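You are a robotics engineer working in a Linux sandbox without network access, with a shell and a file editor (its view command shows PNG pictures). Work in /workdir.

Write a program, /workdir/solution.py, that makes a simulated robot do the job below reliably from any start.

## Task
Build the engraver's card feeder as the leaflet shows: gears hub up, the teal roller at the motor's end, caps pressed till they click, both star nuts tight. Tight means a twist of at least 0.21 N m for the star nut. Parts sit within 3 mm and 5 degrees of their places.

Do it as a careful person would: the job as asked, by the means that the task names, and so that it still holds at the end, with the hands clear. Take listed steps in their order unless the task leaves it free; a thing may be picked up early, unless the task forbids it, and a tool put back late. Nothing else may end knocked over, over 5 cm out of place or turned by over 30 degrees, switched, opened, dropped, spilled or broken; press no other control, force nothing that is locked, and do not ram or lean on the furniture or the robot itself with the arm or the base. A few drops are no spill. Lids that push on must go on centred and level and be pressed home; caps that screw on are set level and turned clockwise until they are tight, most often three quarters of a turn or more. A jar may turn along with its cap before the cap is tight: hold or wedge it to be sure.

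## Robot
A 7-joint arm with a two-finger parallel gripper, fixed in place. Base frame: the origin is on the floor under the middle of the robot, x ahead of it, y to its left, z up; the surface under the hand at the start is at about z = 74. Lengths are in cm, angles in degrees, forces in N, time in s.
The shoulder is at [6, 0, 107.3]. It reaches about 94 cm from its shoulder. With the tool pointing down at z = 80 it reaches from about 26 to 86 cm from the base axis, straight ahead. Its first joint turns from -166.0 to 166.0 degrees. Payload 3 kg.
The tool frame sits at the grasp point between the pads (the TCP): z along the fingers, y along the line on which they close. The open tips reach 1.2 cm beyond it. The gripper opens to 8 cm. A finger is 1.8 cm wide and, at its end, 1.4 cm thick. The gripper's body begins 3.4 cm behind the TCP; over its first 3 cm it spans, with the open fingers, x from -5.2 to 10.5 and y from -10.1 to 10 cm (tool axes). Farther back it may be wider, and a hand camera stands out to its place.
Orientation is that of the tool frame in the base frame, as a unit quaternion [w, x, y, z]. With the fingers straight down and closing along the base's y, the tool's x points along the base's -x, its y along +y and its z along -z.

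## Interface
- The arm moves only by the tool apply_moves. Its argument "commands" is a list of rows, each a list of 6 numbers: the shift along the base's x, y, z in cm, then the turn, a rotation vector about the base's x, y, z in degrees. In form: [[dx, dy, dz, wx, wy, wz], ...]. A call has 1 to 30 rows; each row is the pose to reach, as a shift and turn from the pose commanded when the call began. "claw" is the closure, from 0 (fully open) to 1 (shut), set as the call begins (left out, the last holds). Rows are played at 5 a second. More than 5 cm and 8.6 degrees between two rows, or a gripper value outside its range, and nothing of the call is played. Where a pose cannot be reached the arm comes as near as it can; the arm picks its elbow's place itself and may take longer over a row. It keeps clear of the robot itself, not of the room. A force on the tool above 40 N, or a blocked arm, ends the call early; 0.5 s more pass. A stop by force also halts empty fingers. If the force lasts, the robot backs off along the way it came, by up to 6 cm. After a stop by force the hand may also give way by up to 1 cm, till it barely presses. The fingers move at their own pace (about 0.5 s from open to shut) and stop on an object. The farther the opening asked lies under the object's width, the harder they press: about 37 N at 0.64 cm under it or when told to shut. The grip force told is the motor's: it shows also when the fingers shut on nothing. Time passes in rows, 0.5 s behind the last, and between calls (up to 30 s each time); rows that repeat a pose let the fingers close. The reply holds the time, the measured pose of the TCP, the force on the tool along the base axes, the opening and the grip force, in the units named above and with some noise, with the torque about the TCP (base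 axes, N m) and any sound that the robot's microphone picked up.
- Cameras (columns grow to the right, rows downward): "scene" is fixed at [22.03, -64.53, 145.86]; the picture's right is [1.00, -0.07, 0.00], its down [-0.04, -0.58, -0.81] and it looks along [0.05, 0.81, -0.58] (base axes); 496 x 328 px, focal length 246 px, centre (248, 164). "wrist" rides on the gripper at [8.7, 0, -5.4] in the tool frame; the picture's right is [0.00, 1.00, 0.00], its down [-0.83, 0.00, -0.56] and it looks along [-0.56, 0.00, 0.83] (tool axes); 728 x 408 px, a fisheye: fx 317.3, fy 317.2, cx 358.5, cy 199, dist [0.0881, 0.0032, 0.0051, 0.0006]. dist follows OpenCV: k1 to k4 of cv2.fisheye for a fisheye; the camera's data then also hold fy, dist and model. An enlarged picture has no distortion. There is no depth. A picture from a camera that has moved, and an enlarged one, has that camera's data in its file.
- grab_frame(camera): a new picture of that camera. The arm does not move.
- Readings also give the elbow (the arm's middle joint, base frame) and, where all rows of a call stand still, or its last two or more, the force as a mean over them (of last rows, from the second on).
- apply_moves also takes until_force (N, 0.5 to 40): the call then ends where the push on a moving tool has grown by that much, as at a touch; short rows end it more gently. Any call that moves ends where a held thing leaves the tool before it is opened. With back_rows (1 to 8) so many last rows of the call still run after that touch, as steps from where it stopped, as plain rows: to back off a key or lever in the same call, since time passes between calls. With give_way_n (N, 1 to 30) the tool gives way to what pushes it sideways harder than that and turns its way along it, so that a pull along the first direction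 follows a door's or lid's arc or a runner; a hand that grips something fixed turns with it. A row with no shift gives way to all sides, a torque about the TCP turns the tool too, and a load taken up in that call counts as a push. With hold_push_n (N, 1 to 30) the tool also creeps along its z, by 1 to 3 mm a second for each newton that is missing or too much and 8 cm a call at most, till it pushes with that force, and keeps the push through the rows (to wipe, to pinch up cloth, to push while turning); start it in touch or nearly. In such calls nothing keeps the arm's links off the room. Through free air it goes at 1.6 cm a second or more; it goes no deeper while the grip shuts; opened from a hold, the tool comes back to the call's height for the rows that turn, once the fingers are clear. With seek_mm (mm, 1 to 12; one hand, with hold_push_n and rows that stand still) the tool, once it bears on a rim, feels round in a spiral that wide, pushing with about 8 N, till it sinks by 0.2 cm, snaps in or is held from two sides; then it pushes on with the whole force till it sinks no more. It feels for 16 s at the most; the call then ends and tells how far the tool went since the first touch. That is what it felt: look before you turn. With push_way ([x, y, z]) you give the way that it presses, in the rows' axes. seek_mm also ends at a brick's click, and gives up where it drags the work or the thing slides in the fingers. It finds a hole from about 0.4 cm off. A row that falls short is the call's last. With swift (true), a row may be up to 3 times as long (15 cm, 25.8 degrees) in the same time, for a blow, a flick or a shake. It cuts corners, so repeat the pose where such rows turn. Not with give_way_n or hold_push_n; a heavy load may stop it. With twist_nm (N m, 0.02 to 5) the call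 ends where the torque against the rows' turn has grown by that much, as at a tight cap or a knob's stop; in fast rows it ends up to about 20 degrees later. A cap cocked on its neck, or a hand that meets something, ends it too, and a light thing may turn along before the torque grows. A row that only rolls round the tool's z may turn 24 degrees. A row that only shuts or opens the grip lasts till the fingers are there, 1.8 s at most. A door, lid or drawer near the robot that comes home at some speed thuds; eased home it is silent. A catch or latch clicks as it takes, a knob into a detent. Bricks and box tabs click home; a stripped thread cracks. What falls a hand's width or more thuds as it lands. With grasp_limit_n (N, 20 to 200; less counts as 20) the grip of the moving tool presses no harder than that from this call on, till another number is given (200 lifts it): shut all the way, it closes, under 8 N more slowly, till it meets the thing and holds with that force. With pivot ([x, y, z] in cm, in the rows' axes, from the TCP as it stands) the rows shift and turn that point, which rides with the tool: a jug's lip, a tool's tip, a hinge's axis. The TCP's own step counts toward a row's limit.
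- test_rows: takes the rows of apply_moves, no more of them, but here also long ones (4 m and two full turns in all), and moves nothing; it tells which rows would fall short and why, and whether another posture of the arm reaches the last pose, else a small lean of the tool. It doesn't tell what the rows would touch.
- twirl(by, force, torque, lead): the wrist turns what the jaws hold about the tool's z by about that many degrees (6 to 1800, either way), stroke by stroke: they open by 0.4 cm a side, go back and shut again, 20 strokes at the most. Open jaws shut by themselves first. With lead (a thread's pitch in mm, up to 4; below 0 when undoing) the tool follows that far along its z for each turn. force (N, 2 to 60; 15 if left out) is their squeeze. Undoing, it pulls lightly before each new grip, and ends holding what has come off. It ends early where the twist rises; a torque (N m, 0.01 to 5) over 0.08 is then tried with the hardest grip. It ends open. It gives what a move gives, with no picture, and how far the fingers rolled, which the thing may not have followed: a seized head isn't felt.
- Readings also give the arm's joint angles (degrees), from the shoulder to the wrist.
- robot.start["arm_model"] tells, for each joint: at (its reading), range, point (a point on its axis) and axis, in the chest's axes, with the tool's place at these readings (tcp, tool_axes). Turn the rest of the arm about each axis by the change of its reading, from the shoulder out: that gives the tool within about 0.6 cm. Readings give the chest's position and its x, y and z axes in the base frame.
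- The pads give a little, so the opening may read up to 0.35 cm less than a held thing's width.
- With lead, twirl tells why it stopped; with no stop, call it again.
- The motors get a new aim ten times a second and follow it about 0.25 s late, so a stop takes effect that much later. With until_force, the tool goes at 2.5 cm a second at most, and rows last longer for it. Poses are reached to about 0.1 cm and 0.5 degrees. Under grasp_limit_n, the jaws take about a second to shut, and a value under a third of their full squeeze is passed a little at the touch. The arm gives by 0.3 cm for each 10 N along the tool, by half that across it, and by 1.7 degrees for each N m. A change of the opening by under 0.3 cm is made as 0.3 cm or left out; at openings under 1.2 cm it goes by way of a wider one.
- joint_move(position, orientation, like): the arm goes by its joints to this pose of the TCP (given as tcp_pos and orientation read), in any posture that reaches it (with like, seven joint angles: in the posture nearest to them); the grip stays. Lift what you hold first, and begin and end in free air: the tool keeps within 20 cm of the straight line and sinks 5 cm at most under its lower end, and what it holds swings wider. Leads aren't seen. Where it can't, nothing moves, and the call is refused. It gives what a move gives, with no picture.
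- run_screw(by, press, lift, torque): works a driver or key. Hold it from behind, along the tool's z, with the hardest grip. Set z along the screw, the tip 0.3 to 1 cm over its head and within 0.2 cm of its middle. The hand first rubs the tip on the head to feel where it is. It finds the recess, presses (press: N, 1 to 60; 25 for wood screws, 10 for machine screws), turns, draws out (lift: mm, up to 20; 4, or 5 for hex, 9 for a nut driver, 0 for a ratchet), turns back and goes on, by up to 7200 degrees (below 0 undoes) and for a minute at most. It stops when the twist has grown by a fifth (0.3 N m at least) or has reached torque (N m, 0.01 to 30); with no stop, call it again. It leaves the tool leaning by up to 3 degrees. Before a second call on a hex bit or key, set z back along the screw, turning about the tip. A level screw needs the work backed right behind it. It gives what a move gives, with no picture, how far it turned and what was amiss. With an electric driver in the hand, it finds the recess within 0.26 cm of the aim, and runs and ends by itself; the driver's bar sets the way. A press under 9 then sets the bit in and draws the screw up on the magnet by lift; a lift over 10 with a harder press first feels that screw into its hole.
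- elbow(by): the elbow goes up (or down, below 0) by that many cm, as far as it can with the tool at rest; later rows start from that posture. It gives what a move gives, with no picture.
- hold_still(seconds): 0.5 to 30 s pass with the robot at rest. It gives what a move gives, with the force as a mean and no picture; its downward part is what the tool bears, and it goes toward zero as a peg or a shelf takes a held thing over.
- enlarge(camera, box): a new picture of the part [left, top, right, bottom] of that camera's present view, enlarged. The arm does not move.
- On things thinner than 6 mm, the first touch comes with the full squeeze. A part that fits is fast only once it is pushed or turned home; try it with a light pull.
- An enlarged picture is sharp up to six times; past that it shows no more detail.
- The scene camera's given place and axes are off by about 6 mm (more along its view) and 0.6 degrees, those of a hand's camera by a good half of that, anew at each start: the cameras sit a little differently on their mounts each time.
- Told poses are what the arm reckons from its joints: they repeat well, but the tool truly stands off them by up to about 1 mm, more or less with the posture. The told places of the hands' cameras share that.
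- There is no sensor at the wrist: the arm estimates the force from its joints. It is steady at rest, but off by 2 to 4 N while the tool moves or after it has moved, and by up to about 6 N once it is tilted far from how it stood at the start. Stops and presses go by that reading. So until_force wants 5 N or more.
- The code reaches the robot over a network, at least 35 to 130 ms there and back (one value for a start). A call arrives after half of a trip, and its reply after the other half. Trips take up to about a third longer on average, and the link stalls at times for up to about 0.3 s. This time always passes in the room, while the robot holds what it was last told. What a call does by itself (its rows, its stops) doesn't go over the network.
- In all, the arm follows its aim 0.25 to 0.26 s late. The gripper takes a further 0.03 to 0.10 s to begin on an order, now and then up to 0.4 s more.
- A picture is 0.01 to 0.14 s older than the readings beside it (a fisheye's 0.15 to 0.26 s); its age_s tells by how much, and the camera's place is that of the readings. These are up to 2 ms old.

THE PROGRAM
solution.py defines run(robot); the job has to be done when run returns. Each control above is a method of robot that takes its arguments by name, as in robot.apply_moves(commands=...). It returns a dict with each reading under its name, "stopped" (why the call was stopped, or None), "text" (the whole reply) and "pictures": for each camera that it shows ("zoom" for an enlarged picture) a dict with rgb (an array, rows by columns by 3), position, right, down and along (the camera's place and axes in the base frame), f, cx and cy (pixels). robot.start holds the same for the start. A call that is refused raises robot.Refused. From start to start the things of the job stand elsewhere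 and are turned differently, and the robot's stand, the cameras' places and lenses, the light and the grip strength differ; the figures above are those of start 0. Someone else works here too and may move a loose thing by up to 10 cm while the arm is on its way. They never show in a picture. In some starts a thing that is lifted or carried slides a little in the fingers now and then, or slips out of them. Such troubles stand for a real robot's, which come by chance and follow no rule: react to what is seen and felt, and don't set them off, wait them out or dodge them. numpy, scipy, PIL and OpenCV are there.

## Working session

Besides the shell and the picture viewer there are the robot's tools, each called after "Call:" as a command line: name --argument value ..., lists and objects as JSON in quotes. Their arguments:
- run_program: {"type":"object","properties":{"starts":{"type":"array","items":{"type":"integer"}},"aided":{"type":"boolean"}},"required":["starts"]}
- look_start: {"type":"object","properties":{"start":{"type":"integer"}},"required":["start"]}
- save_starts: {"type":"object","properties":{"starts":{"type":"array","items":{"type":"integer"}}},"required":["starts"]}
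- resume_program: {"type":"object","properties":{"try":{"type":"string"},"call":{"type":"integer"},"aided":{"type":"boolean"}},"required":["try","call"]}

Start 0 reads:
t: 0.0
tcp_pos: [43.0, 22.51, 105.19]
orientation: [0.0, -0.001, 1.0, 0.0]
contact_force: [0.0, 0.0, 0.0]
wrist_torque: [0.0, 0.0, 0.0]
width: 8.01
grip_force: 0.0
joint angles: [29.6, -18.5, 1.6, 141.5, 0.6, 57.0, 30.7]
elbow: [4.02, -0.9, 139.89]
chest position: [-0.02, 0.0, 107.3]
chest axes: [[1.0, 0.0004, 0.0], [-0.0004, 1.0, 0.0], [0.0, 0.0, 1.0]]
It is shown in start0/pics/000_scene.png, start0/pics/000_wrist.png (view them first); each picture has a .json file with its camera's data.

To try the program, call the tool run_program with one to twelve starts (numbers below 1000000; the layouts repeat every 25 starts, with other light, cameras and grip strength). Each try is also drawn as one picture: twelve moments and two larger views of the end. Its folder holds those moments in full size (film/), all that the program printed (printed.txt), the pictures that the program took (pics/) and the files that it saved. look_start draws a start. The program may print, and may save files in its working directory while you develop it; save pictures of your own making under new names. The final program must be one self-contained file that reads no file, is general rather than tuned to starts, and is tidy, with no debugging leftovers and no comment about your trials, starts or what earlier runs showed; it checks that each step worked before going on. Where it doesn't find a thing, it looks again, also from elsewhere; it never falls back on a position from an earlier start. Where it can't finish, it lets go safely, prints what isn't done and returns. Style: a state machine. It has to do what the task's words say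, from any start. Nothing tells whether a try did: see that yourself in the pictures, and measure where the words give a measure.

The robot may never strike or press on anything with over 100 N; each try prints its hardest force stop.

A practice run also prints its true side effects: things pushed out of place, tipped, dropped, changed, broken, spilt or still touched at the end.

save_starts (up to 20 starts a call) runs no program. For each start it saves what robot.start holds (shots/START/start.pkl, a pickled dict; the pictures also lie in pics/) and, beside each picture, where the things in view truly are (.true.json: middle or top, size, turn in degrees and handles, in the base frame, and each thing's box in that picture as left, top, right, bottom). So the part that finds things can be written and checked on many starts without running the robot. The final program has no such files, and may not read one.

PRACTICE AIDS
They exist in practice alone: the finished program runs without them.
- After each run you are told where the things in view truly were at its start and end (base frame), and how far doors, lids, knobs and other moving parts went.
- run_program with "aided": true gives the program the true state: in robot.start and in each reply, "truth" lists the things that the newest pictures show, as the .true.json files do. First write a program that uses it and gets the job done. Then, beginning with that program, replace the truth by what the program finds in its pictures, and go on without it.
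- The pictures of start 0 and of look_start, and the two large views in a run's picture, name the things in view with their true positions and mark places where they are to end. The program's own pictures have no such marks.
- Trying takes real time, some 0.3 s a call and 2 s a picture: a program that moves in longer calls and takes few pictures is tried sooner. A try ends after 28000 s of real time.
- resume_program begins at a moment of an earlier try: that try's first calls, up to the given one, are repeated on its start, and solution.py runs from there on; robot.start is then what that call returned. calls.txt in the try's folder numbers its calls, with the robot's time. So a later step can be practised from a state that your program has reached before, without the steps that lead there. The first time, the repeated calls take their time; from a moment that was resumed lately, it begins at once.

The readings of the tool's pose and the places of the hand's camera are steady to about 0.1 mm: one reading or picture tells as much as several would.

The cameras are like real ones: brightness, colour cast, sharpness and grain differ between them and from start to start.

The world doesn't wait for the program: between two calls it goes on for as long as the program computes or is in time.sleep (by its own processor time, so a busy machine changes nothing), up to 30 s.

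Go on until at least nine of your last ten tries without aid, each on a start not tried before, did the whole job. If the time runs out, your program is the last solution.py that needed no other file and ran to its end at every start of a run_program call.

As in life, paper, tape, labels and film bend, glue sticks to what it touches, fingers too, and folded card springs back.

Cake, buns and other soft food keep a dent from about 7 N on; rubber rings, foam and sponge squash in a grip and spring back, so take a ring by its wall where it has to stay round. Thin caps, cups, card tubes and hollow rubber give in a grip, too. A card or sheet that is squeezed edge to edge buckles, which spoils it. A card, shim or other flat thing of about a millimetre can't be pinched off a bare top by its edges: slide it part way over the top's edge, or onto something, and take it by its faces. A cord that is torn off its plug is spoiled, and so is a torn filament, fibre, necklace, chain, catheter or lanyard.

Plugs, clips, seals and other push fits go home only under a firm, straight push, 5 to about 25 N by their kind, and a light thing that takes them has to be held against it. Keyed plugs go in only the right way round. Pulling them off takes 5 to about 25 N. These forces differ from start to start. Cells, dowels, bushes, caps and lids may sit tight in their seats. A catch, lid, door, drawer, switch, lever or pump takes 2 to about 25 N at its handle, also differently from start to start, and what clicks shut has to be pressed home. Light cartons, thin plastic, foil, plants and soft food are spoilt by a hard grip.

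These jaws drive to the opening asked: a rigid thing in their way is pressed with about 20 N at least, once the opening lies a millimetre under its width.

```bash
cd /workdir; ls -laR . | head -50; cat start0/pics/*.json; nproc; free -g; python3 -c "import cv2, scipy, numpy; print(cv2.__version__, scipy.__version__, numpy.__version__)"; pip list 2>/dev/null
```

```text
.:
total 16
drwxr-xr-x  4 agent agent 4096 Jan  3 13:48 .
drwxr-xr-x 22 root  root  4096 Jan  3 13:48 ..
drwxr-xr-x  2 agent agent 4096 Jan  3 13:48 pics
drwxr-xr-x  3 agent agent 4096 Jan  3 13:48 start0

./pics:
total 8
drwxr-xr-x 2 agent agent 4096 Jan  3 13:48 .
drwxr-xr-x 4 agent agent 4096 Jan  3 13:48 ..

./start0:
total 12
drwxr-xr-x 3 agent agent 4096 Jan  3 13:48 .
drwxr-xr-x 4 agent agent 4096 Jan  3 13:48 ..
drwxr-xr-x 2 agent agent 4096 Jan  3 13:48 pics

./start0/pics:
total 728
drwxr-xr-x 2 agent agent   4096 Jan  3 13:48 .
drwxr-xr-x 3 agent agent   4096 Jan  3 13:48 ..
-rw-r--r-- 1 agent agent    197 Jan  1  1970 000_scene.json
-rw-r--r-- 1 agent agent 312017 Jan  1  1970 000_scene.png
-rw-r--r-- 1 agent agent    266 Jan  1  1970 000_wrist.json
-rw-r--r-- 1 agent agent 409625 Jan  1  1970 000_wrist.png
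{"position": [22.03, -64.53, 145.86], "right": [0.9977, -0.0676, 0.0], "down": [-0.0393, -0.5806, -0.8132], "along": [0.0549, 0.8114, -0.5819], "f": 246.1, "cx": 248.0, "cy": 164.0, "age_s": 0.038}{"position": [34.24, 22.51, 110.43], "right": [-0.0031, 1.0, -0.0009], "down": [0.8251, 0.003, 0.565], "along": [0.565, 0.0011, -0.8251], "f": 317.3, "cx": 358.5, "cy": 199.0, "fy": 317.2, "dist": [0.0881, 0.0032, 0.0051, 0.0006], "model": "fisheye", "age_s": 0.212}2
               total        used        free      shared  buff/cache   available
Mem:               3           0           3           0           0           3
Swap:              0           0           0
4.12.0 1.16.1 2.3.5
```

View /workdir/start0/pics/000_scene.png

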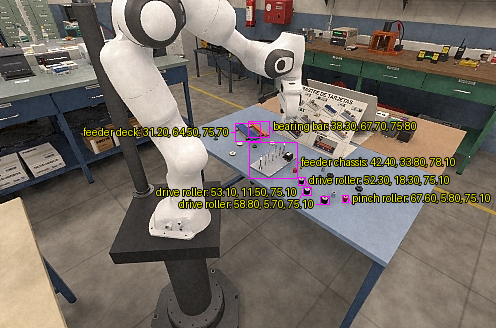

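View /workdir/start0/pics/000_wrist.png

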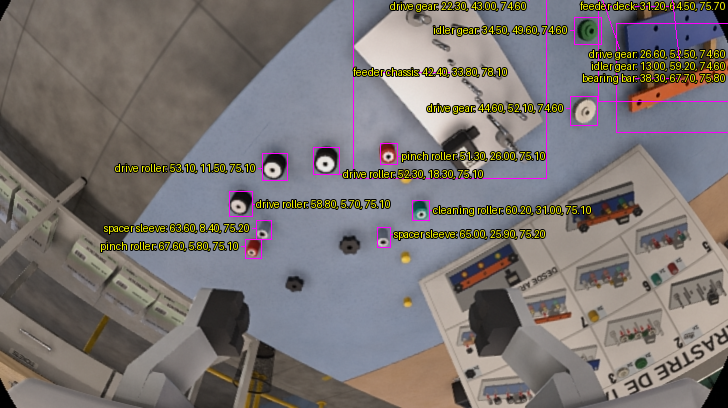

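Call:
save_starts --starts '[0,1,2,3,4,5,6,7,8,9,10,11]'

```text
shots/0: start.pkl, pics/000_scene.true.json, pics/000_wrist.true.json
shots/1: start.pkl, pics/000_scene.true.json, pics/000_wrist.true.json
shots/2: start.pkl, pics/000_scene.true.json, pics/000_wrist.true.json
shots/3: start.pkl, pics/000_scene.true.json, pics/000_wrist.true.json
shots/4: start.pkl, pics/000_scene.true.json, pics/000_wrist.true.json
shots/5: start.pkl, pics/000_scene.true.json, pics/000_wrist.true.json
shots/6: start.pkl, pics/000_scene.true.json, pics/000_wrist.true.json
shots/7: start.pkl, pics/000_scene.true.json, pics/000_wrist.true.json
shots/8: start.pkl, pics/000_scene.true.json, pics/000_wrist.true.json
shots/9: start.pkl, pics/000_scene.true.json, pics/000_wrist.true.json
shots/10: start.pkl, pics/000_scene.true.json, pics/000_wrist.true.json
shots/11: start.pkl, pics/000_scene.true.json, pics/000_wrist.true.json
```

Call:
look_start --start 1

```text
t: 0.0
tcp_pos: [44.15, 2.4, 106.63]
orientation: [0.0, 0.001, 1.0, 0.0]
contact_force: [0.0, 0.0, 0.0]
wrist_torque: [0.0, 0.0, 0.0]
width: 8.01
grip_force: 0.0
joint angles: [3.6, -29.0, 0.0, 148.3, 0.0, 60.7, 3.7]
elbow: [-2.08, -0.51, 138.88]
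chest position: [-0.01, -0.0, 107.29]
chest axes: [[1.0, 0.0, 0.0], [0.0, 1.0, 0.0], [0.0, 0.0, 1.0]]
pictures: runs/002_start1/pics/000_scene.png, runs/002_start1/pics/000_wrist.png
```

```bash
cd /workdir; ls -R shots/0; cat shots/0/pics/000_wrist.true.json; echo; cat shots/0/pics/000_scene.true.json; python3 -c "
import pickle
d=pickle.load(open('shots/0/start.pkl','rb'))
for k,v in d.items():
    if k!='pictures': print(k, v)
for k,v in d['pictures'].items(): print(k, {a:(b if a!='rgb' else b.shape) for a,b in v.items()})
"
```

```text
shots/0:
pics
start.pkl

shots/0/pics:
000_scene.json
000_scene.png
000_scene.true.json
000_wrist.json
000_wrist.png
000_wrist.true.json
{"time_s": 0.0, "things": [{"name": "feeder chassis", "centre": [42.4, 33.8, 78.1], "size": [22.0, 12.5, 8.1], "yaw": -138.0, "tilt": 0, "foot_top_z": [74.0, 82.1], "box": [353, -35, 546, 178]}, {"name": "feeder deck", "centre": [31.2, 64.5, 75.7], "size": [20.4, 5.5, 0.6], "yaw": -65.0, "tilt": 0, "foot_top_z": [75.4, 76.0], "box": [598, -61, 759, 101]}, {"name": "bearing bar", "centre": [38.3, 67.7, 75.8], "size": [20.4, 2.2, 0.8], "yaw": -65.0, "tilt": 0, "foot_top_z": [75.4, 76.2], "box": [616, 23, 745, 132]}, {"name": "drive gear", "centre": [44.6, 52.1, 74.6], "size": [3.1, 3.1, 1.3], "yaw": -22.0, "tilt": 0, "foot_top_z": [74.0, 75.3], "box": [570, 96, 597, 125]}, {"name": "drive roller", "centre": [52.3, 18.3, 75.1], "size": [2.9, 2.9, 2.2], "yaw": -48.0, "tilt": 0, "foot_top_z": [74.0, 76.2], "box": [313, 147, 339, 174]}, {"name": "cleaning roller", "centre": [60.2, 31.0, 75.1], "size": [2.0, 2.0, 2.2], "yaw": 82.0, "tilt": 0, "foot_top_z": [74.0, 76.2], "box": [412, 200, 429, 220]}, {"name": "drive gear", "centre": [22.3, 43.0, 74.6], "size": [3.1, 3.1, 1.3], "yaw": -126.0, "tilt": 0, "foot_top_z":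 [74.0, 75.3], "box": [533, -111, 579, -66]}, {"name": "drive roller", "centre": [53.1, 11.5, 75.1], "size": [2.9, 2.9, 2.2], "yaw": -105.0, "tilt": 0, "foot_top_z": [74.0, 76.2], "box": [262, 153, 287, 180]}, {"name": "pinch roller", "centre": [67.6, 5.8, 75.1], "size": [2.0, 2.0, 2.2], "yaw": -162.0, "tilt": 0, "foot_top_z": [74.0, 76.2], "box": [245, 239, 261, 258]}, {"name": "drive gear", "centre": [26.6, 52.5, 74.6], "size": [3.1, 3.1, 1.3], "yaw": -73.0, "tilt": 0, "foot_top_z": [74.0, 75.3], "box": [599, -54, 639, -10]}, {"name": "drive roller", "centre": [58.8, 5.7, 75.1], "size": [2.9, 2.9, 2.2], "yaw": -170.0, "tilt": 0, "foot_top_z": [74.0, 76.2], "box": [229, 191, 252, 216]}, {"name": "pinch roller", "centre": [51.3, 26.0, 75.1], "size": [2.0, 2.0, 2.2], "yaw": -92.0, "tilt": 0, "foot_top_z": [74.0, 76.2], "box": [380, 143, 397, 164]}, {"name": "idler gear", "centre": [34.5, 49.6, 74.6], "size": [2.3, 2.3, 1.3], "yaw": -56.0, "tilt": 0, "foot_top_z": [74.0, 75.3], "box": [574, 17, 601, 44]}, {"name": "spacer sleeve", "centre": [63.6, 8.4, 75.2], "size": [1.6, 1.6, 2.4], "yaw": -153.0, "tilt": 0, "foot_top_z": [74.0, 76.4], "box": [256, 220, 271, 239]}, {"name": "idler gear", "centre": [13.0, 59.2, 74.6], "size": [2.3, 2.3, 1.3], "yaw": -153.0, "tilt": 0, "foot_top_z": [74.0, 75.3], "box": [660, -143, 698, -107]}, {"name": "spacer sleeve", "centre": [65.0, 25.9, 75.2], "size": [1.6, 1.6, 2.4], "yaw": 89.0, "tilt": 0, "foot_top_z": [74.0, 76.4], "box": [377, 227, 390, 247]}]}
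{"time_s": 0.0, "things": [{"name": "feeder chassis", "centre": [42.4, 33.8, 78.1], "size": [22.0, 12.5, 8.1], "yaw": -138.0, "tilt": 0, "foot_top_z": [74.0, 82.1], "box": [249, 142, 297, 178]}, {"name": "feeder deck", "centre": [31.2, 64.5, 75.7], "size": [20.4, 5.5, 0.6], "yaw": -65.0, "tilt": 0, "foot_top_z": [75.4, 76.0], "box": [235, 123, 260, 141]}, {"name": "bearing bar", "centre": [38.3, 67.7, 75.8], "size": [20.4, 2.2, 0.8], "yaw": -65.0, "tilt": 0, "foot_top_z": [75.4, 76.2], "box": [248, 121, 269, 137]}, {"name": "drive gear", "centre": [44.6, 52.1, 74.6], "size": [3.1, 3.1, 1.3], "yaw": -22.0, "tilt": 0, "foot_top_z": [74.0, 75.3]}, {"name": "drive roller", "centre": [52.3, 18.3, 75.1], "size": [2.9, 2.9, 2.2], "yaw": -48.0, "tilt": 0, "foot_top_z": [74.0, 76.2], "box": [298, 177, 305, 185]}, {"name": "cleaning roller", "centre": [60.2, 31.0, 75.1], "size": [2.0, 2.0, 2.2], "yaw": 82.0, "tilt": 0, "foot_top_z": [74.0, 76.2]}, {"name": "drive gear", "centre": [22.3, 43.0, 74.6], "size": [3.1, 3.1, 1.3], "yaw": -126.0, "tilt": 0, "foot_top_z": [74.0, 75.3]}, {"name": "drive roller", "centre": [53.1, 11.5, 75.1], "size": [2.9, 2.9, 2.2], "yaw": -105.0, "tilt": 0, "foot_top_z": [74.0, 76.2], "box": [303, 187, 311, 195]}, {"name": "pinch roller", "centre": [67.6, 5.8, 75.1], "size": [2.0, 2.0, 2.2], "yaw": -162.0, "tilt": 0, "foot_top_z": [74.0, 76.2], "box": [342, 195, 348, 202]}, {"name": "drive gear", "centre": [26.6, 52.5, 74.6], "size": [3.1, 3.1, 1.3], "yaw": -73.0, "tilt": 0, "foot_top_z": [74.0, 75.3]}, {"name": "drive roller", "centre": [58.8, 5.7, 75.1], "size": [2.9, 2.9, 2.2], "yaw": -170.0, "tilt": 0, "foot_top_z": [74.0, 76.2], "box": [320, 196, 329, 204]}, {"name": "pinch roller", "centre": [51.3, 26.0, 75.1], "size": [2.0, 2.0, 2.2], "yaw": -92.0,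 "tilt": 0, "foot_top_z": [74.0, 76.2]}, {"name": "idler gear", "centre": [34.5, 49.6, 74.6], "size": [2.3, 2.3, 1.3], "yaw": -56.0, "tilt": 0, "foot_top_z": [74.0, 75.3]}, {"name": "spacer sleeve", "centre": [63.6, 8.4, 75.2], "size": [1.6, 1.6, 2.4], "yaw": -153.0, "tilt": 0, "foot_top_z": [74.0, 76.4]}, {"name": "idler gear", "centre": [13.0, 59.2, 74.6], "size": [2.3, 2.3, 1.3], "yaw": -153.0, "tilt": 0, "foot_top_z": [74.0, 75.3]}, {"name": "spacer sleeve", "centre": [65.0, 25.9, 75.2], "size": [1.6, 1.6, 2.4], "yaw": 89.0, "tilt": 0, "foot_top_z": [74.0, 76.4]}]}stopped None
text t: 0.0
tcp_pos: [43.0, 22.51, 105.19]
orientation: [0.0, -0.001, 1.0, 0.0]
contact_force: [0.0, 0.0, 0.0]
wrist_torque: [0.0, 0.0, 0.0]
width: 8.01
grip_force: 0.0
joint angles: [29.6, -18.5, 1.6, 141.5, 0.6, 57.0, 30.7]
elbow: [4.02, -0.9, 139.89]
chest position: [-0.02, 0.0, 107.3]
chest axes: [[1.0, 0.0004, 0.0], [-0.0004, 1.0, 0.0], [0.0, 0.0, 1.0]]
t 0.0
tcp_pos [43.0, 22.51, 105.19]
orientation [0.0, -0.001, 1.0, 0.0]
contact_force [0.0, 0.0, 0.0]
wrist_torque [0.0, 0.0, 0.0]
width 8.01
grip_force 0.0
joint angles [29.6, -18.5, 1.6, 141.5, 0.6, 57.0, 30.7]
elbow [4.02, -0.9, 139.89]
chest position [-0.02, 0.0, 107.3]
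chest axes [[1.0, 0.0004, 0.0], [-0.0004, 1.0, 0.0], [0.0, 0.0, 1.0]]
arm_model {'at': [29.6, -18.47, 1.63, 141.46, 0.58, 57.03, 30.73], 'range': [[-164.0, 164.0], [-99.0, 99.0], [-164.0, 164.0], [6.0, 174.0], [-164.0, 164.0], [-33.0, 179.0], [-209.0, 119.0]], 'point': [[6.0, 0.0, 0.0], [6.0, 0.0, 0.0], [-2.7, -4.94, 29.97], [3.98, -0.88, 32.58], [35.46, 17.99, 18.59], [35.46, 17.99, 18.59], [43.01, 22.5, 7.89]], 'axis': [[0.0, 0.0, 1.0], [-0.4939, 0.8695, 0.0], [-0.2754, -0.1565, 0.9485], [-0.5171, 0.8559, -0.009], [0.7204, 0.4295, -0.5446], [-0.5124, 0.8587, -0.0006], [0.0, -0.0007, -1.0]], 'slides': [False, False, False, False, False, False, False], 'tcp': [43.01, 22.49, -2.11], 'tool_axes': [[-1.0, -0.0016, 0.0], [-0.0016, 1.0, -0.0007], [0.0, -0.0007, -1.0]]}
scene {'position': array([ 22.03, -64.53, 145.86]), 'right': array([ 0.9977, -0.0676,  0.    ]), 'down': array([-0.0393, -0.5806, -0.8132]), 'along': array([ 0.0549,  0.8114, -0.5819]), 'f': 246.1, 'cx': 248.0, 'cy': 164.0, 'age_s': 0.038, 'rgb': (328, 496, 3)}
wrist {'position': array([ 34.24,  22.51, 110.43]), 'right': array([-3.1e-03,  1.0e+00, -9.0e-04]), 'down': array([0.8251, 0.003 , 0.565 ]), 'along': array([ 0.565 ,  0.0011, -0.8251]), 'f': 317.3, 'cx': 358.5, 'cy': 199.0, 'fy': 317.2, 'dist': array([0.0881, 0.0032, 0.0051, 0.0006]), 'model': 'fisheye', 'age_s': 0.212, 'rgb': (408, 728, 3)}
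```

View /workdir/runs/002_start1/pics/000_wrist.png

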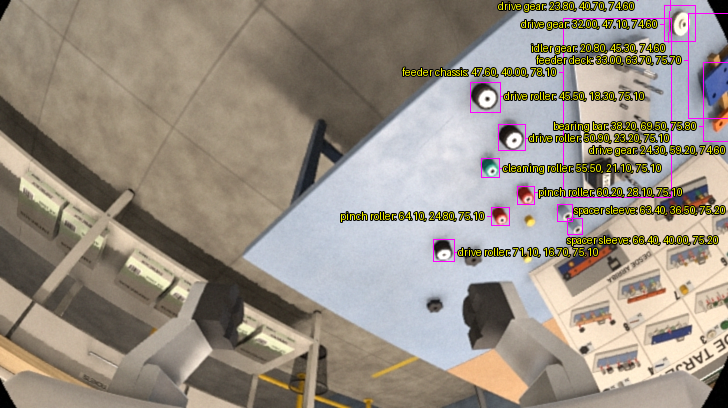

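View /workdir/runs/002_start1/pics/000_scene.png

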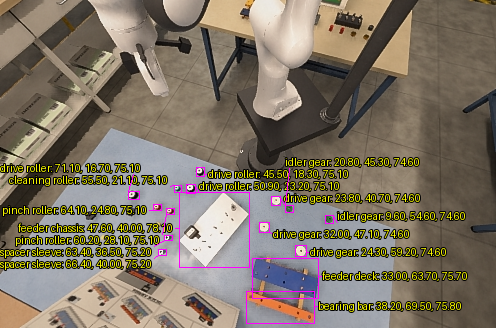

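Call:
save_starts --starts '[12,13,14,15,16,17,18,19,20,21,22,23,24]'

```text
shots/12: start.pkl, pics/000_scene.true.json, pics/000_wrist.true.json
shots/13: start.pkl, pics/000_scene.true.json, pics/000_wrist.true.json
shots/14: start.pkl, pics/000_scene.true.json, pics/000_wrist.true.json
shots/15: start.pkl, pics/000_scene.true.json, pics/000_wrist.true.json
shots/16: start.pkl, pics/000_scene.true.json, pics/000_wrist.true.json
shots/17: start.pkl, pics/000_scene.true.json, pics/000_wrist.true.json
shots/18: start.pkl, pics/000_scene.true.json, pics/000_wrist.true.json
shots/19: start.pkl, pics/000_scene.true.json, pics/000_wrist.true.json
shots/20: start.pkl, pics/000_scene.true.json, pics/000_wrist.true.json
shots/21: start.pkl, pics/000_scene.true.json, pics/000_wrist.true.json
shots/22: start.pkl, pics/000_scene.true.json, pics/000_wrist.true.json
shots/23: start.pkl, pics/000_scene.true.json, pics/000_wrist.true.json
shots/24: start.pkl, pics/000_scene.true.json, pics/000_wrist.true.json
```

```bash
cd /workdir; mkdir -p tmp; cat > tmp/mont.py <<'E'
import pickle, numpy as np, cv2, json, sys
def mont(ims, cols):
    h=max(i.shape[0] for i in ims); w=max(i.shape[1] for i in ims)
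    rows=(len(ims)+cols-1)//cols
    o=np.zeros((rows*h,cols*w,3),np.uint8)
    for k,i in enumerate(ims):
        o[k//cols*h:k//cols*h+i.shape[0],k%cols*w:k%cols*w+i.shape[1]]=i
    return o
if __name__=='__main__':
  for cam,cols in (('wrist',3),('scene',4)):
    ims=[]
    for s in range(12):
        d=pickle.load(open(f'shots/{s}/start.pkl','rb'))
        im=d['pictures'][cam]['rgb'][:,:,::-1].copy()
        cv2.putText(im,str(s),(5,25),0,1,(0,255,255),2)
        ims.append(im)
    cv2.imwrite(f'tmp/m_{cam}.png',mont(ims,cols))
E
python3 tmp/mont.py
```

```text
(no output)
```

View /workdir/tmp/m_wrist.png

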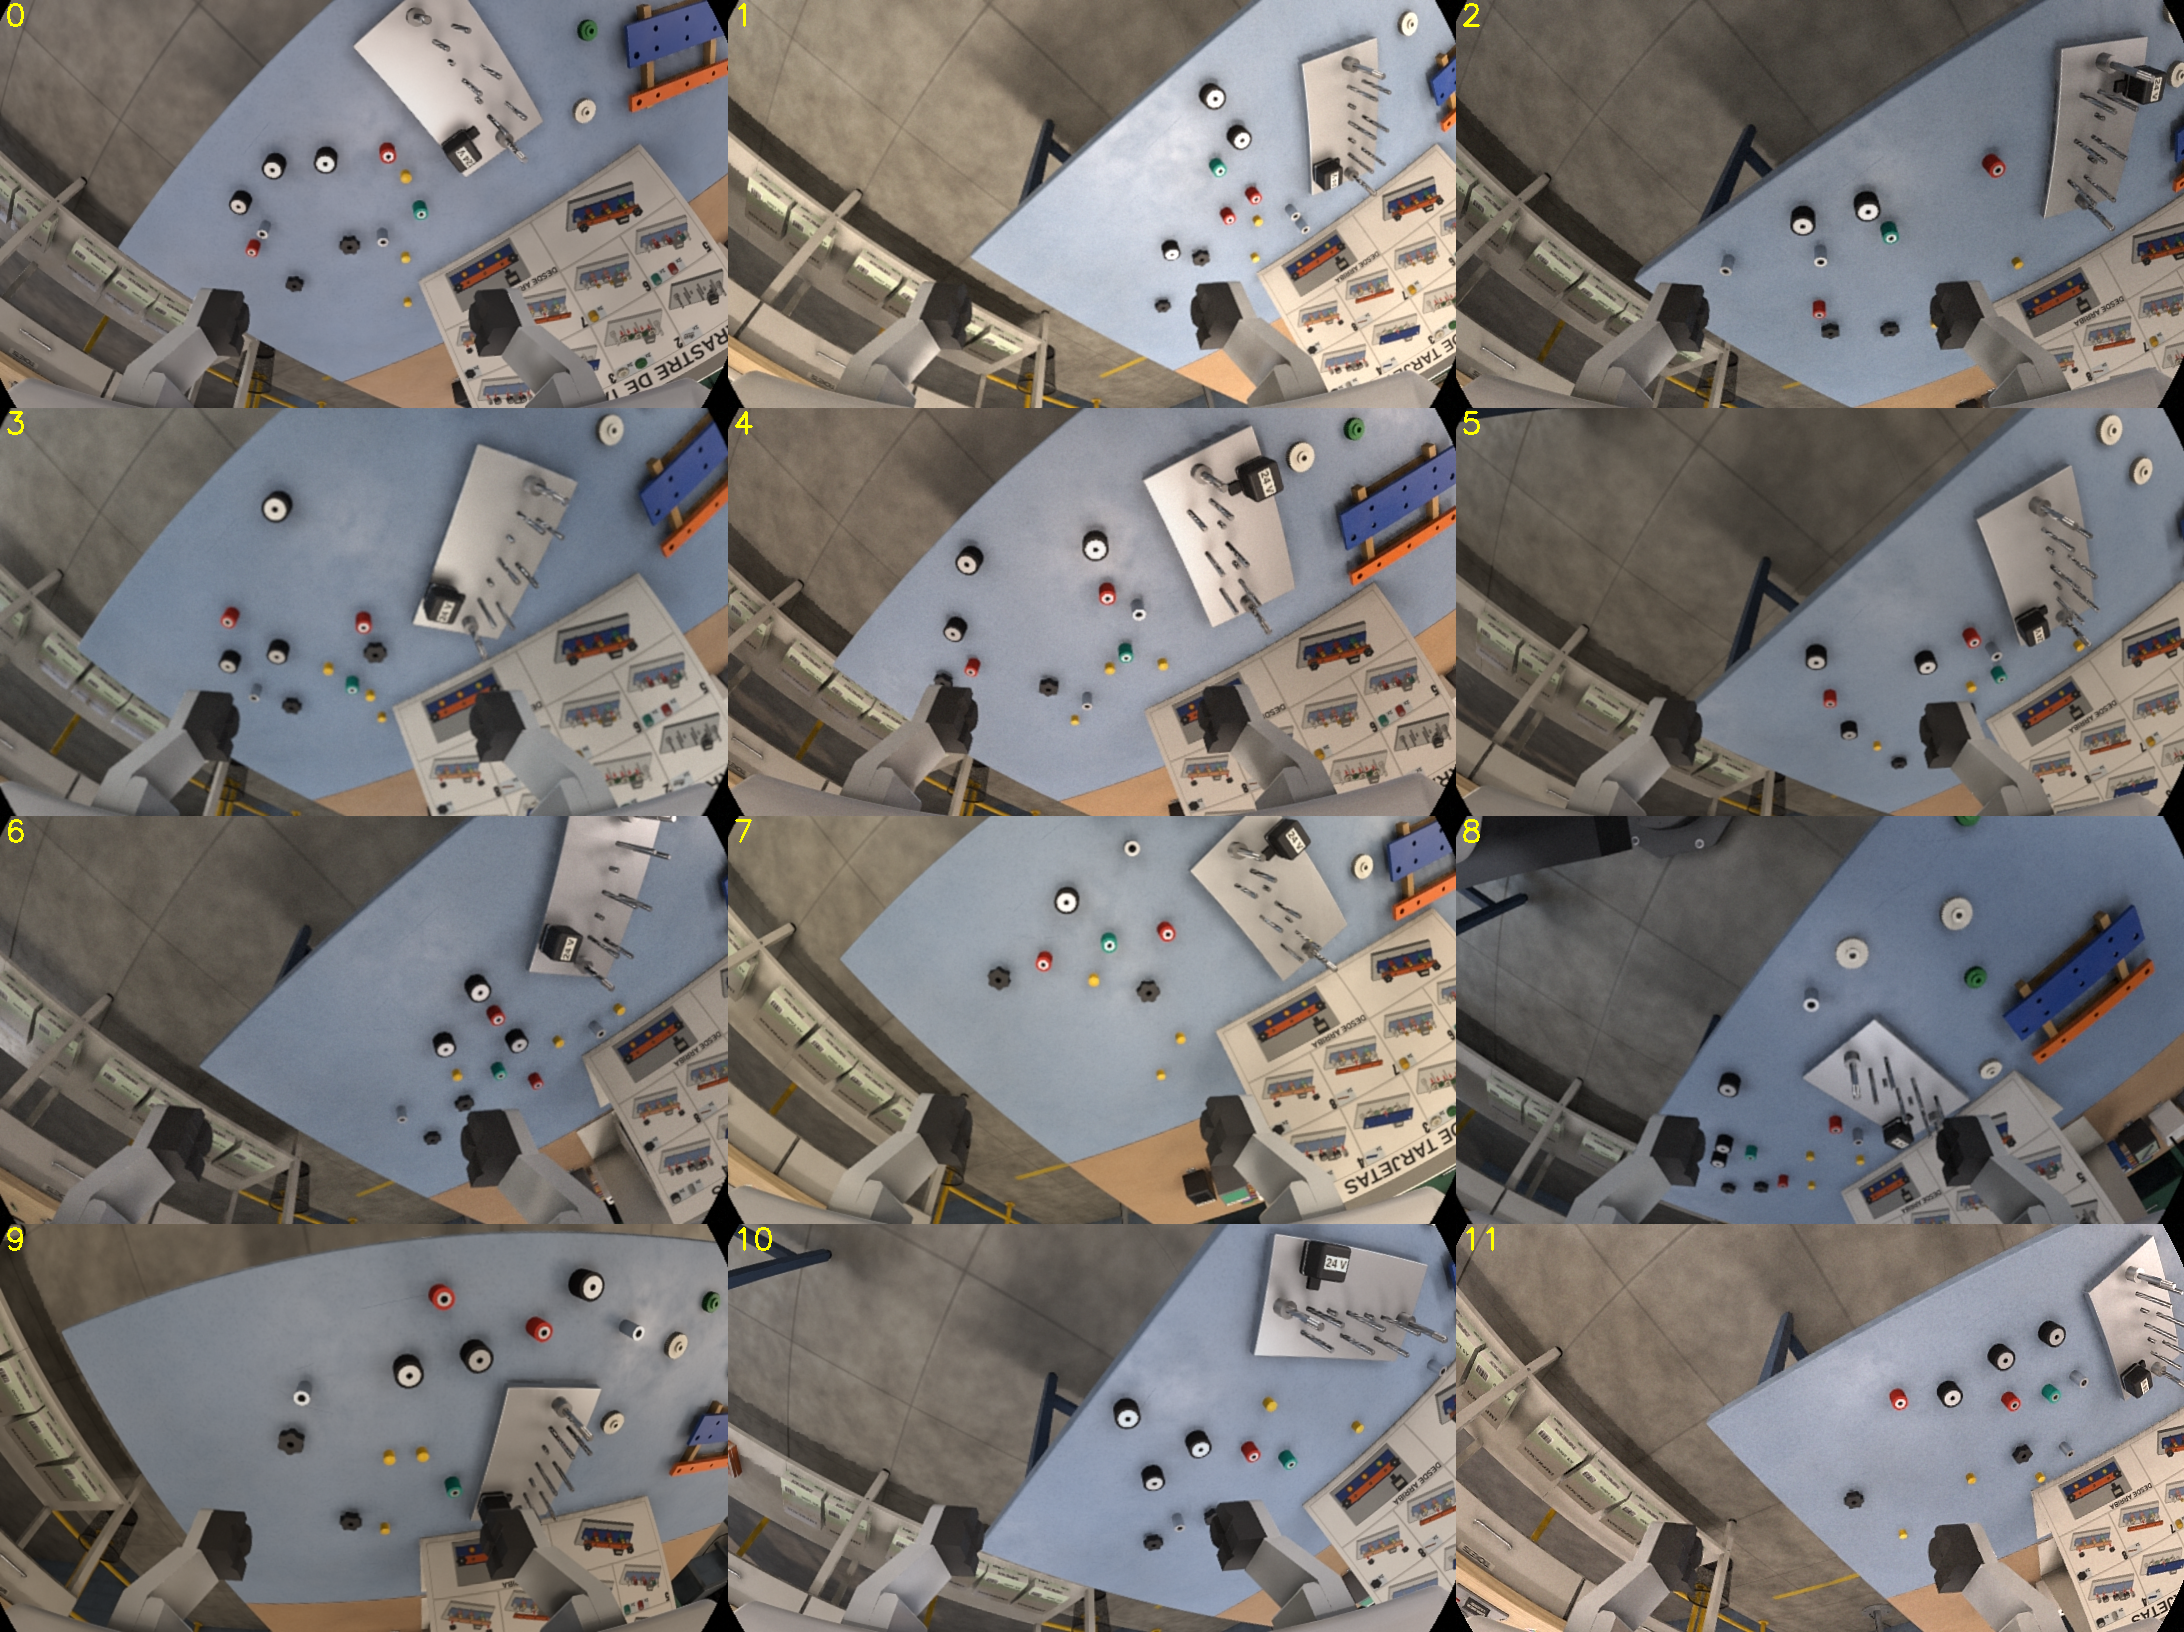

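View /workdir/tmp/m_scene.png

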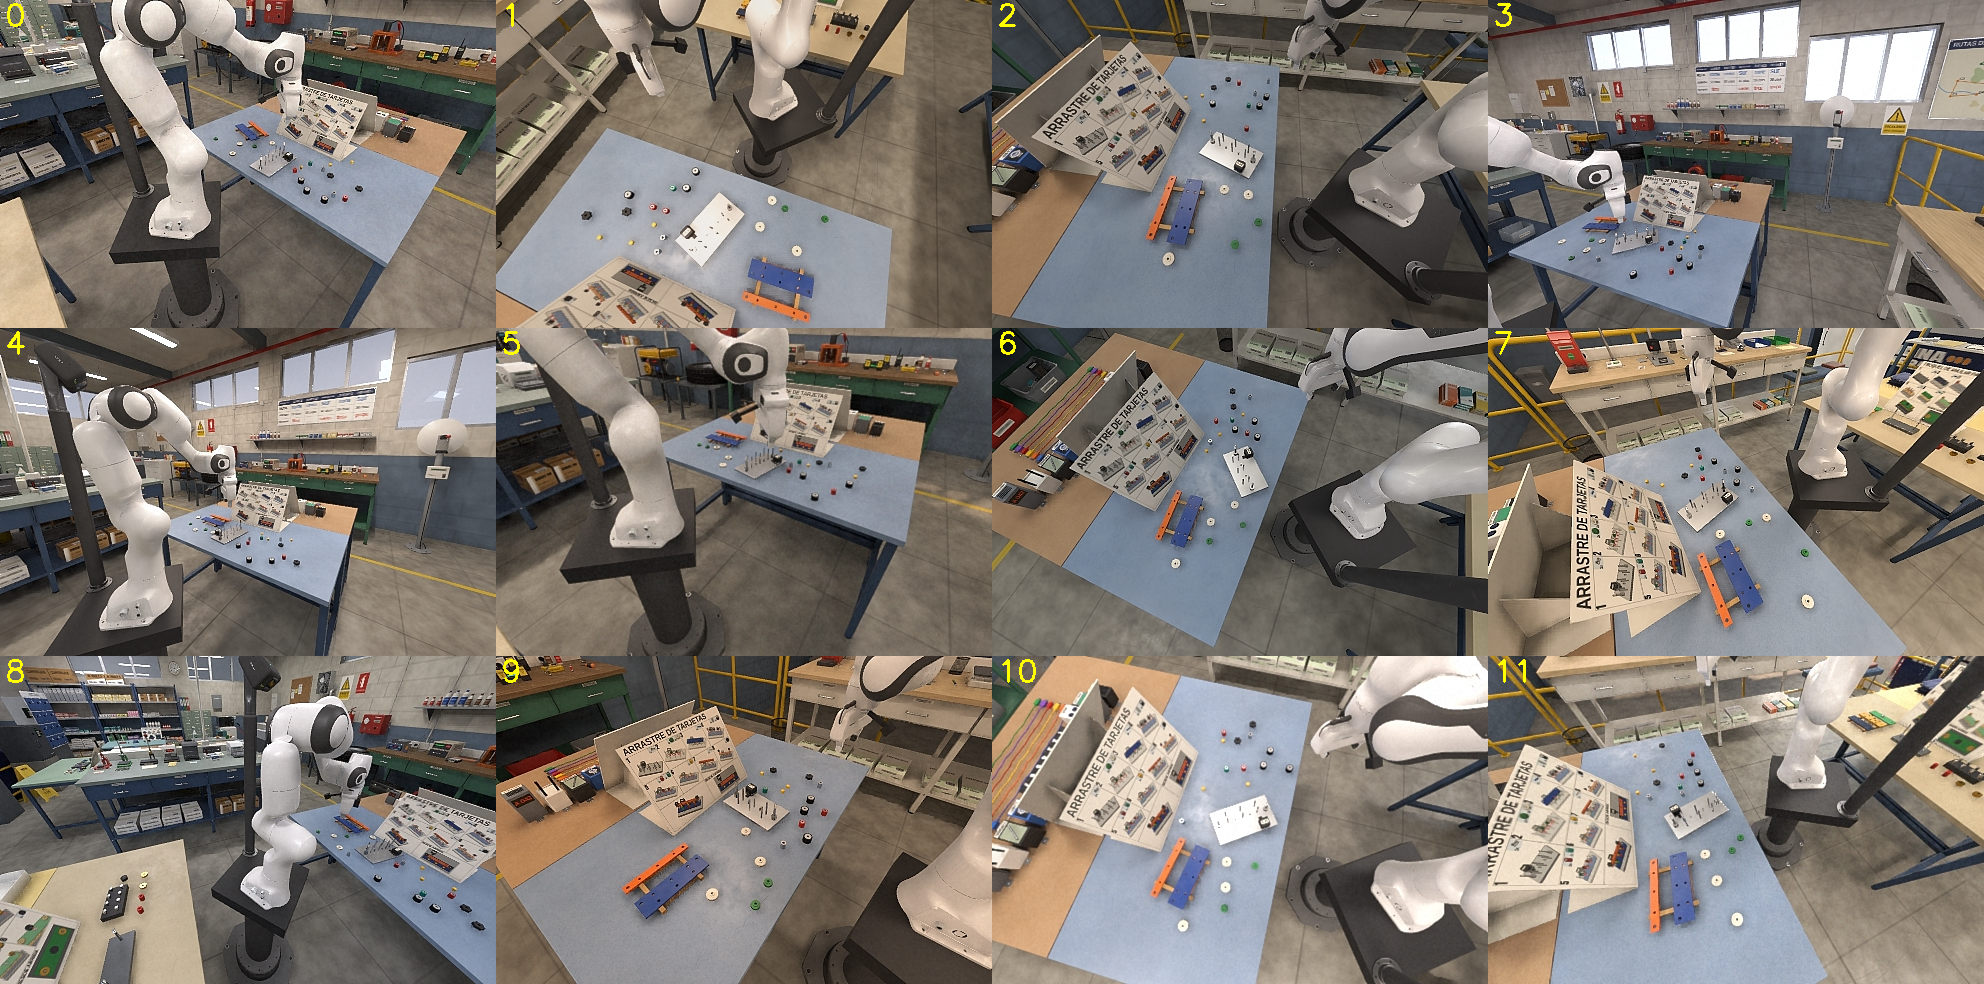

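```bash
cd /workdir; cat > tmp/ls.py <<'E'
import json,pickle
for s in range(25):
    th={}
    for c in ('wrist','scene'):
        for t in json.load(open(f'shots/{s}/pics/000_{c}.true.json'))['things']:
            th[(t['name'],tuple(t['centre']))]=t
    d=pickle.load(open(f'shots/{s}/start.pkl','rb'))
    out=[]
    for k,t in th.items():
        if k[0] in('feeder chassis','feeder deck','bearing bar'): out.append(f"{k[0][-7:]} {t['centre']} {t['yaw']}")
    xs=[t['centre'][0] for t in th.values()]; ys=[t['centre'][1] for t in th.values()]
    rs=[(x*x+y*y)**.5 for x,y in zip(xs,ys)]
    print(s,len(th),d['tcp_pos'],d['chest position'],*out,'x',min(xs),max(xs),'y',min(ys),max(ys),'r %.0f %.0f'%(min(rs),max(rs)), set(k[0] for k in th) if s==0 else '')
E
python3 tmp/ls.py
```

```text
0 16 [43.0, 22.51, 105.19] [-0.02, 0.0, 107.3] chassis [42.4, 33.8, 78.1] -138.0 er deck [31.2, 64.5, 75.7] -65.0 ing bar [38.3, 67.7, 75.8] -65.0 x 13.0 67.6 y 5.7 67.7 r 48 78 {'cleaning roller', 'drive roller', 'bearing bar', 'idler gear', 'spacer sleeve', 'drive gear', 'feeder chassis', 'pinch roller', 'feeder deck'}
1 16 [44.15, 2.4, 106.63] [-0.01, -0.0, 107.29] chassis [47.6, 40.0, 78.1] -155.0 er deck [33.0, 63.7, 75.7] -41.0 ing bar [38.2, 69.5, 75.8] -41.0 x 9.6 71.1 y 16.7 69.5 r 47 79 
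2 16 [48.04, -6.94, 98.47] [0.01, -0.0, 107.31] chassis [50.0, 26.4, 78.1] 16.0 er deck [44.2, 51.5, 75.7] -53.0 ing bar [50.5, 56.2, 75.8] -53.0 x 25.4 79.1 y -18.5 63.4 r 46 79 
3 16 [42.3, 23.74, 101.35] [0.0, -0.02, 107.3] chassis [48.4, 39.1, 78.1] 168.0 er deck [33.2, 65.2, 75.7] -41.0 ing bar [38.3, 71.1, 75.8] -41.0 x 15.0 71.2 y 5.5 71.1 r 46 81 
4 16 [40.96, 26.22, 101.82] [0.02, 0.01, 107.3] chassis [45.2, 42.8, 78.1] 31.0 er deck [37.3, 66.3, 75.7] -55.0 ing bar [43.7, 70.8, 75.8] -55.0 x 21.3 72.6 y 8.3 80.7 r 50 85 
5 16 [41.18, 5.43, 100.41] [0.0, 0.0, 107.29] chassis [46.9, 34.0, 78.1] -144.0 er deck [32.3, 64.6, 75.7] -42.0 ing bar [37.5, 70.4, 75.8] -42.0 x 28.4 84.1 y 5.9 70.4 r 48 86 
6 16 [39.42, 5.81, 103.07] [0.0, -0.01, 107.31] chassis [36.4, 33.9, 78.1] 179.0 er deck [25.8, 63.7, 75.7] -41.0 ing bar [30.9, 69.6, 75.8] -41.0 x 12.4 73.3 y 14.0 73.0 r 47 76 
7 16 [54.37, 1.84, 106.94] [0.02, -0.01, 107.3] chassis [53.8, 26.2, 78.1] 50.0 er deck [41.3, 51.2, 75.7] -59.0 ing bar [47.9, 55.3, 75.8] -59.0 x 19.1 63.3 y -3.5 57.6 r 40 73 
8 16 [23.31, 42.86, 99.26] [-0.01, 0.01, 107.29] chassis [46.7, 53.3, 78.1] -132.0 er deck [28.2, 73.8, 75.7] -41.0 ing bar [33.4, 79.6, 75.8] -41.0 x 13.0 73.2 y 25.6 79.6 r 53 86 
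9 16 [45.12, -17.75, 98.27] [-0.0, 0.01, 107.3] chassis [62.1, 4.4, 78.1] -178.0 er deck [56.3, 42.8, 75.7] -87.0 ing bar [64.0, 43.3, 75.8] -87.0 x 36.9 66.2 y -23.6 43.3 r 40 77 
10 16 [46.64, 13.32, 99.43] [-0.01, 0.02, 107.29] chassis [43.3, 41.8, 78.1] 92.0 er deck [30.3, 65.2, 75.7] -42.0 ing bar [35.5, 71.1, 75.8] -42.0 x 16.3 81.8 y 17.7 71.2 r 51 90 
11 16 [46.01, -15.51, 104.35] [-0.0, 0.01, 107.29] chassis [43.6, 30.3, 78.1] -133.0 er deck [40.0, 57.0, 75.7] -64.0 ing bar [47.0, 60.4, 75.8] -64.0 x 21.7 65.2 y -4.9 63.0 r 45 77 
12 16 [48.09, 12.71, 103.68] [-0.01, 0.0, 107.3] chassis [64.1, -14.5, 78.1] 61.0 er deck [71.4, 9.9, 75.7] -107.0 ing bar [78.8, 7.5, 75.8] -107.0 x 37.8 78.8 y -56.1 23.8 r 47 79 
13 16 [43.51, 21.57, 100.73] [-0.02, -0.01, 107.31] chassis [46.3, 32.0, 78.1] -147.0 er deck [35.8, 54.1, 75.7] -43.0 ing bar [41.2, 59.8, 75.8] -43.0 x 20.3 75.1 y 0.3 62.2 r 44 77 
14 16 [2.06, 37.86, 104.71] [-0.0, -0.0, 107.3] chassis [29.1, 43.3, 78.1] 13.0 er deck [5.2, 71.2, 75.7] -38.0 ing bar [10.0, 77.4, 75.8] -38.0 x -7.1 70.4 y 23.1 77.4 r 45 78 
15 16 [47.5, -10.18, 98.85] [0.01, 0.01, 107.31] chassis [50.4, 38.5, 78.1] -150.0 er deck [36.4, 64.5, 75.7] -51.0 ing bar [42.5, 69.4, 75.8] -51.0 x 21.9 70.7 y -1.2 69.4 r 46 81 
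16 16 [37.68, 41.42, 104.45] [0.01, 0.0, 107.32] chassis [47.5, 40.8, 78.1] -106.0 er deck [39.2, 67.6, 75.7] -58.0 ing bar [45.8, 71.8, 75.8] -58.0 x 20.0 73.8 y 6.8 71.8 r 50 85 
17 16 [40.99, 25.9, 99.97] [-0.02, -0.01, 107.3] chassis [50.5, 24.7, 78.1] 128.0 er deck [40.5, 53.5, 75.7] -56.0 ing bar [47.0, 57.9, 75.8] -56.0 x 24.3 83.2 y -4.6 57.9 r 41 84 
18 16 [39.62, 27.97, 99.54] [-0.0, -0.01, 107.31] chassis [30.9, 48.7, 78.1] -116.0 er deck [9.9, 68.6, 75.7] -32.0 ing bar [14.1, 75.2, 75.8] -32.0 x 4.3 63.1 y 22.6 75.2 r 41 77 
19 16 [19.39, 38.01, 103.63] [-0.02, -0.0, 107.3] chassis [26.1, 48.6, 78.1] -178.0 er deck [11.1, 76.2, 75.7] -35.0 ing bar [15.6, 82.5, 75.8] -35.0 x -6.7 58.5 y 20.6 82.5 r 51 84 
20 16 [15.55, 39.68, 103.42] [0.01, -0.01, 107.31] chassis [42.0, 52.6, 78.1] 70.0 er deck [25.4, 72.0, 75.7] -39.0 ing bar [30.3, 78.1, 75.8] -39.0 x 16.4 84.4 y 19.6 78.1 r 52 87 
21 16 [24.37, 42.08, 103.35] [0.0, -0.01, 107.3] chassis [37.9, 33.8, 78.1] 168.0 er deck [21.6, 65.6, 75.7] -29.0 ing bar [25.3, 72.4, 75.8] -29.0 x 11.5 75.7 y 10.5 72.4 r 45 85 
22 16 [12.45, 48.61, 109.01] [0.0, -0.0, 107.29] chassis [35.9, 53.6, 78.1] -76.0 er deck [26.2, 79.4, 75.7] -55.0 ing bar [32.6, 83.9, 75.8] -55.0 x 11.9 58.6 y 11.1 83.9 r 49 90 
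23 16 [39.73, 10.39, 108.91] [0.0, -0.0, 107.31] chassis [50.6, 48.2, 78.1] -47.0 er deck [31.5, 65.1, 75.7] -48.0 ing bar [37.3, 70.3, 75.8] -48.0 x 11.6 82.0 y 7.9 70.3 r 49 83 
24 16 [46.0, 7.15, 103.67] [0.0, 0.0, 107.29] chassis [52.8, 43.1, 78.1] -177.0 er deck [35.1, 67.4, 75.7] -51.0 ing bar [41.1, 72.3, 75.8] -51.0 x 19.4 84.0 y 1.8 72.3 r 48 87 
```

```bash
cd /workdir; cat > tmp/lib.py <<'E'
import numpy as np, cv2, pickle
from scipy.spatial.transform import Rotation as Rot
def quat2R(q): return Rot.from_quat([q[1],q[2],q[3],q[0]]).as_matrix()
def R2quat(R):
    q=Rot.from_matrix(R).as_quat(); return [q[3],q[0],q[1],q[2]]
def Rz(a): return Rot.from_euler('z',a,degrees=True).as_matrix()
def Ry(a): return Rot.from_euler('y',a,degrees=True).as_matrix()
DOWN=np.diag([-1.,1,-1])
def hand(yaw,pitch=0): return Rz(yaw)@Ry(pitch)@DOWN
def axes(p): return np.array([p['right'],p['down'],p['along']],float)
def project(p,X):
    c=(np.asarray(X,float)-p['position'])@axes(p).T
    if p.get('model')=='fisheye':
        r=np.hypot(c[...,0],c[...,1]); t=np.arctan2(r,c[...,2]); k=p['dist']
        td=t*(1+k[0]*t**2+k[1]*t**4+k[2]*t**6+k[3]*t**8); s=td/np.maximum(r,1e-9)
        return np.stack([p['cx']+p['f']*s*c[...,0],p['cy']+p['fy']*s*c[...,1]],-1)
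    return np.stack([p['cx']+p['f']*c[...,0]/c[...,2],p['cy']+p['f']*c[...,1]/c[...,2]],-1)
def ray(p,uv):
    uv=np.asarray(uv,float)
    x=(uv[...,0]-p['cx'])/p['f']; y=(uv[...,1]-p['cy'])/p.get('fy',p['f'])
    if p.get('model')=='fisheye':
        td=np.hypot(x,y); t=td.copy(); k=p['dist']
        for _ in range(20): t=td/(1+k[0]*t**2+k[1]*t**4+k[2]*t**6+k[3]*t**8)
        s=np.sin(t)/np.maximum(td,1e-9); c=np.stack([x*s,y*s,np.cos(t)],-1)
    else:
        c=np.stack([x,y,np.ones_like(x)],-1); c/=np.linalg.norm(c,axis=-1,keepdims=True)
    return c@axes(p)
def onz(p,uv,z):
    d=ray(p,uv); return p['position']+d*((z-p['position'][2])/d[...,2])[...,None]
class Arm:
    def __init__(s,robot):
        s.r=robot; s.last=robot.start; s.p=np.array(robot.start['tcp_pos']); s.R=quat2R(robot.start['orientation'])
    def go(s,p,R=None,step=4.5,**kw):
        R=s.R if R is None else R; p=np.array(p,float)
        d=p-s.p; w=Rot.from_matrix(R@s.R.T).as_rotvec(degrees=True)
        n=int(max(1,np.ceil(np.linalg.norm(d)/step),np.ceil(np.linalg.norm(w)/8)))
        rows=[list(np.r_[d,w]*(i+1)/n) for i in range(n)]
        s.last=s.r.apply_moves(commands=rows,**kw); s.p=p; s.R=R
        return s.last
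E
python3 - <<'E'
import sys; sys.path.insert(0,'tmp')
from lib import *
d=pickle.load(open('shots/0/start.pkl','rb')); p=d['pictures']['wrist']
print(onz(p,[[640,145],[420,280]],74))
E
cat tmp/lib.py > solution.py; cat >> solution.py <<'E'
def run(robot):
    a=Arm(robot)
    r=a.go([50,42,106],hand(40,-20))
    print(r['text']); print(r.keys(), r['pictures'].keys())
    r=robot.grab_frame(camera='wrist'); print(r['text'])
    for box in ([150,20,580,300],[150,20,365,160],[365,20,580,160],[150,160,365,300],[365,160,580,300]):
        r=robot.enlarge(camera='wrist',box=box); print(r['text']); print({k:(v if k!='rgb' else v.shape) for k,v in r['pictures']['zoom'].items()})
E
```

```text
[[49.08547687 65.27487391 74.        ]
 [76.22523054 33.30728698 74.        ]]
```

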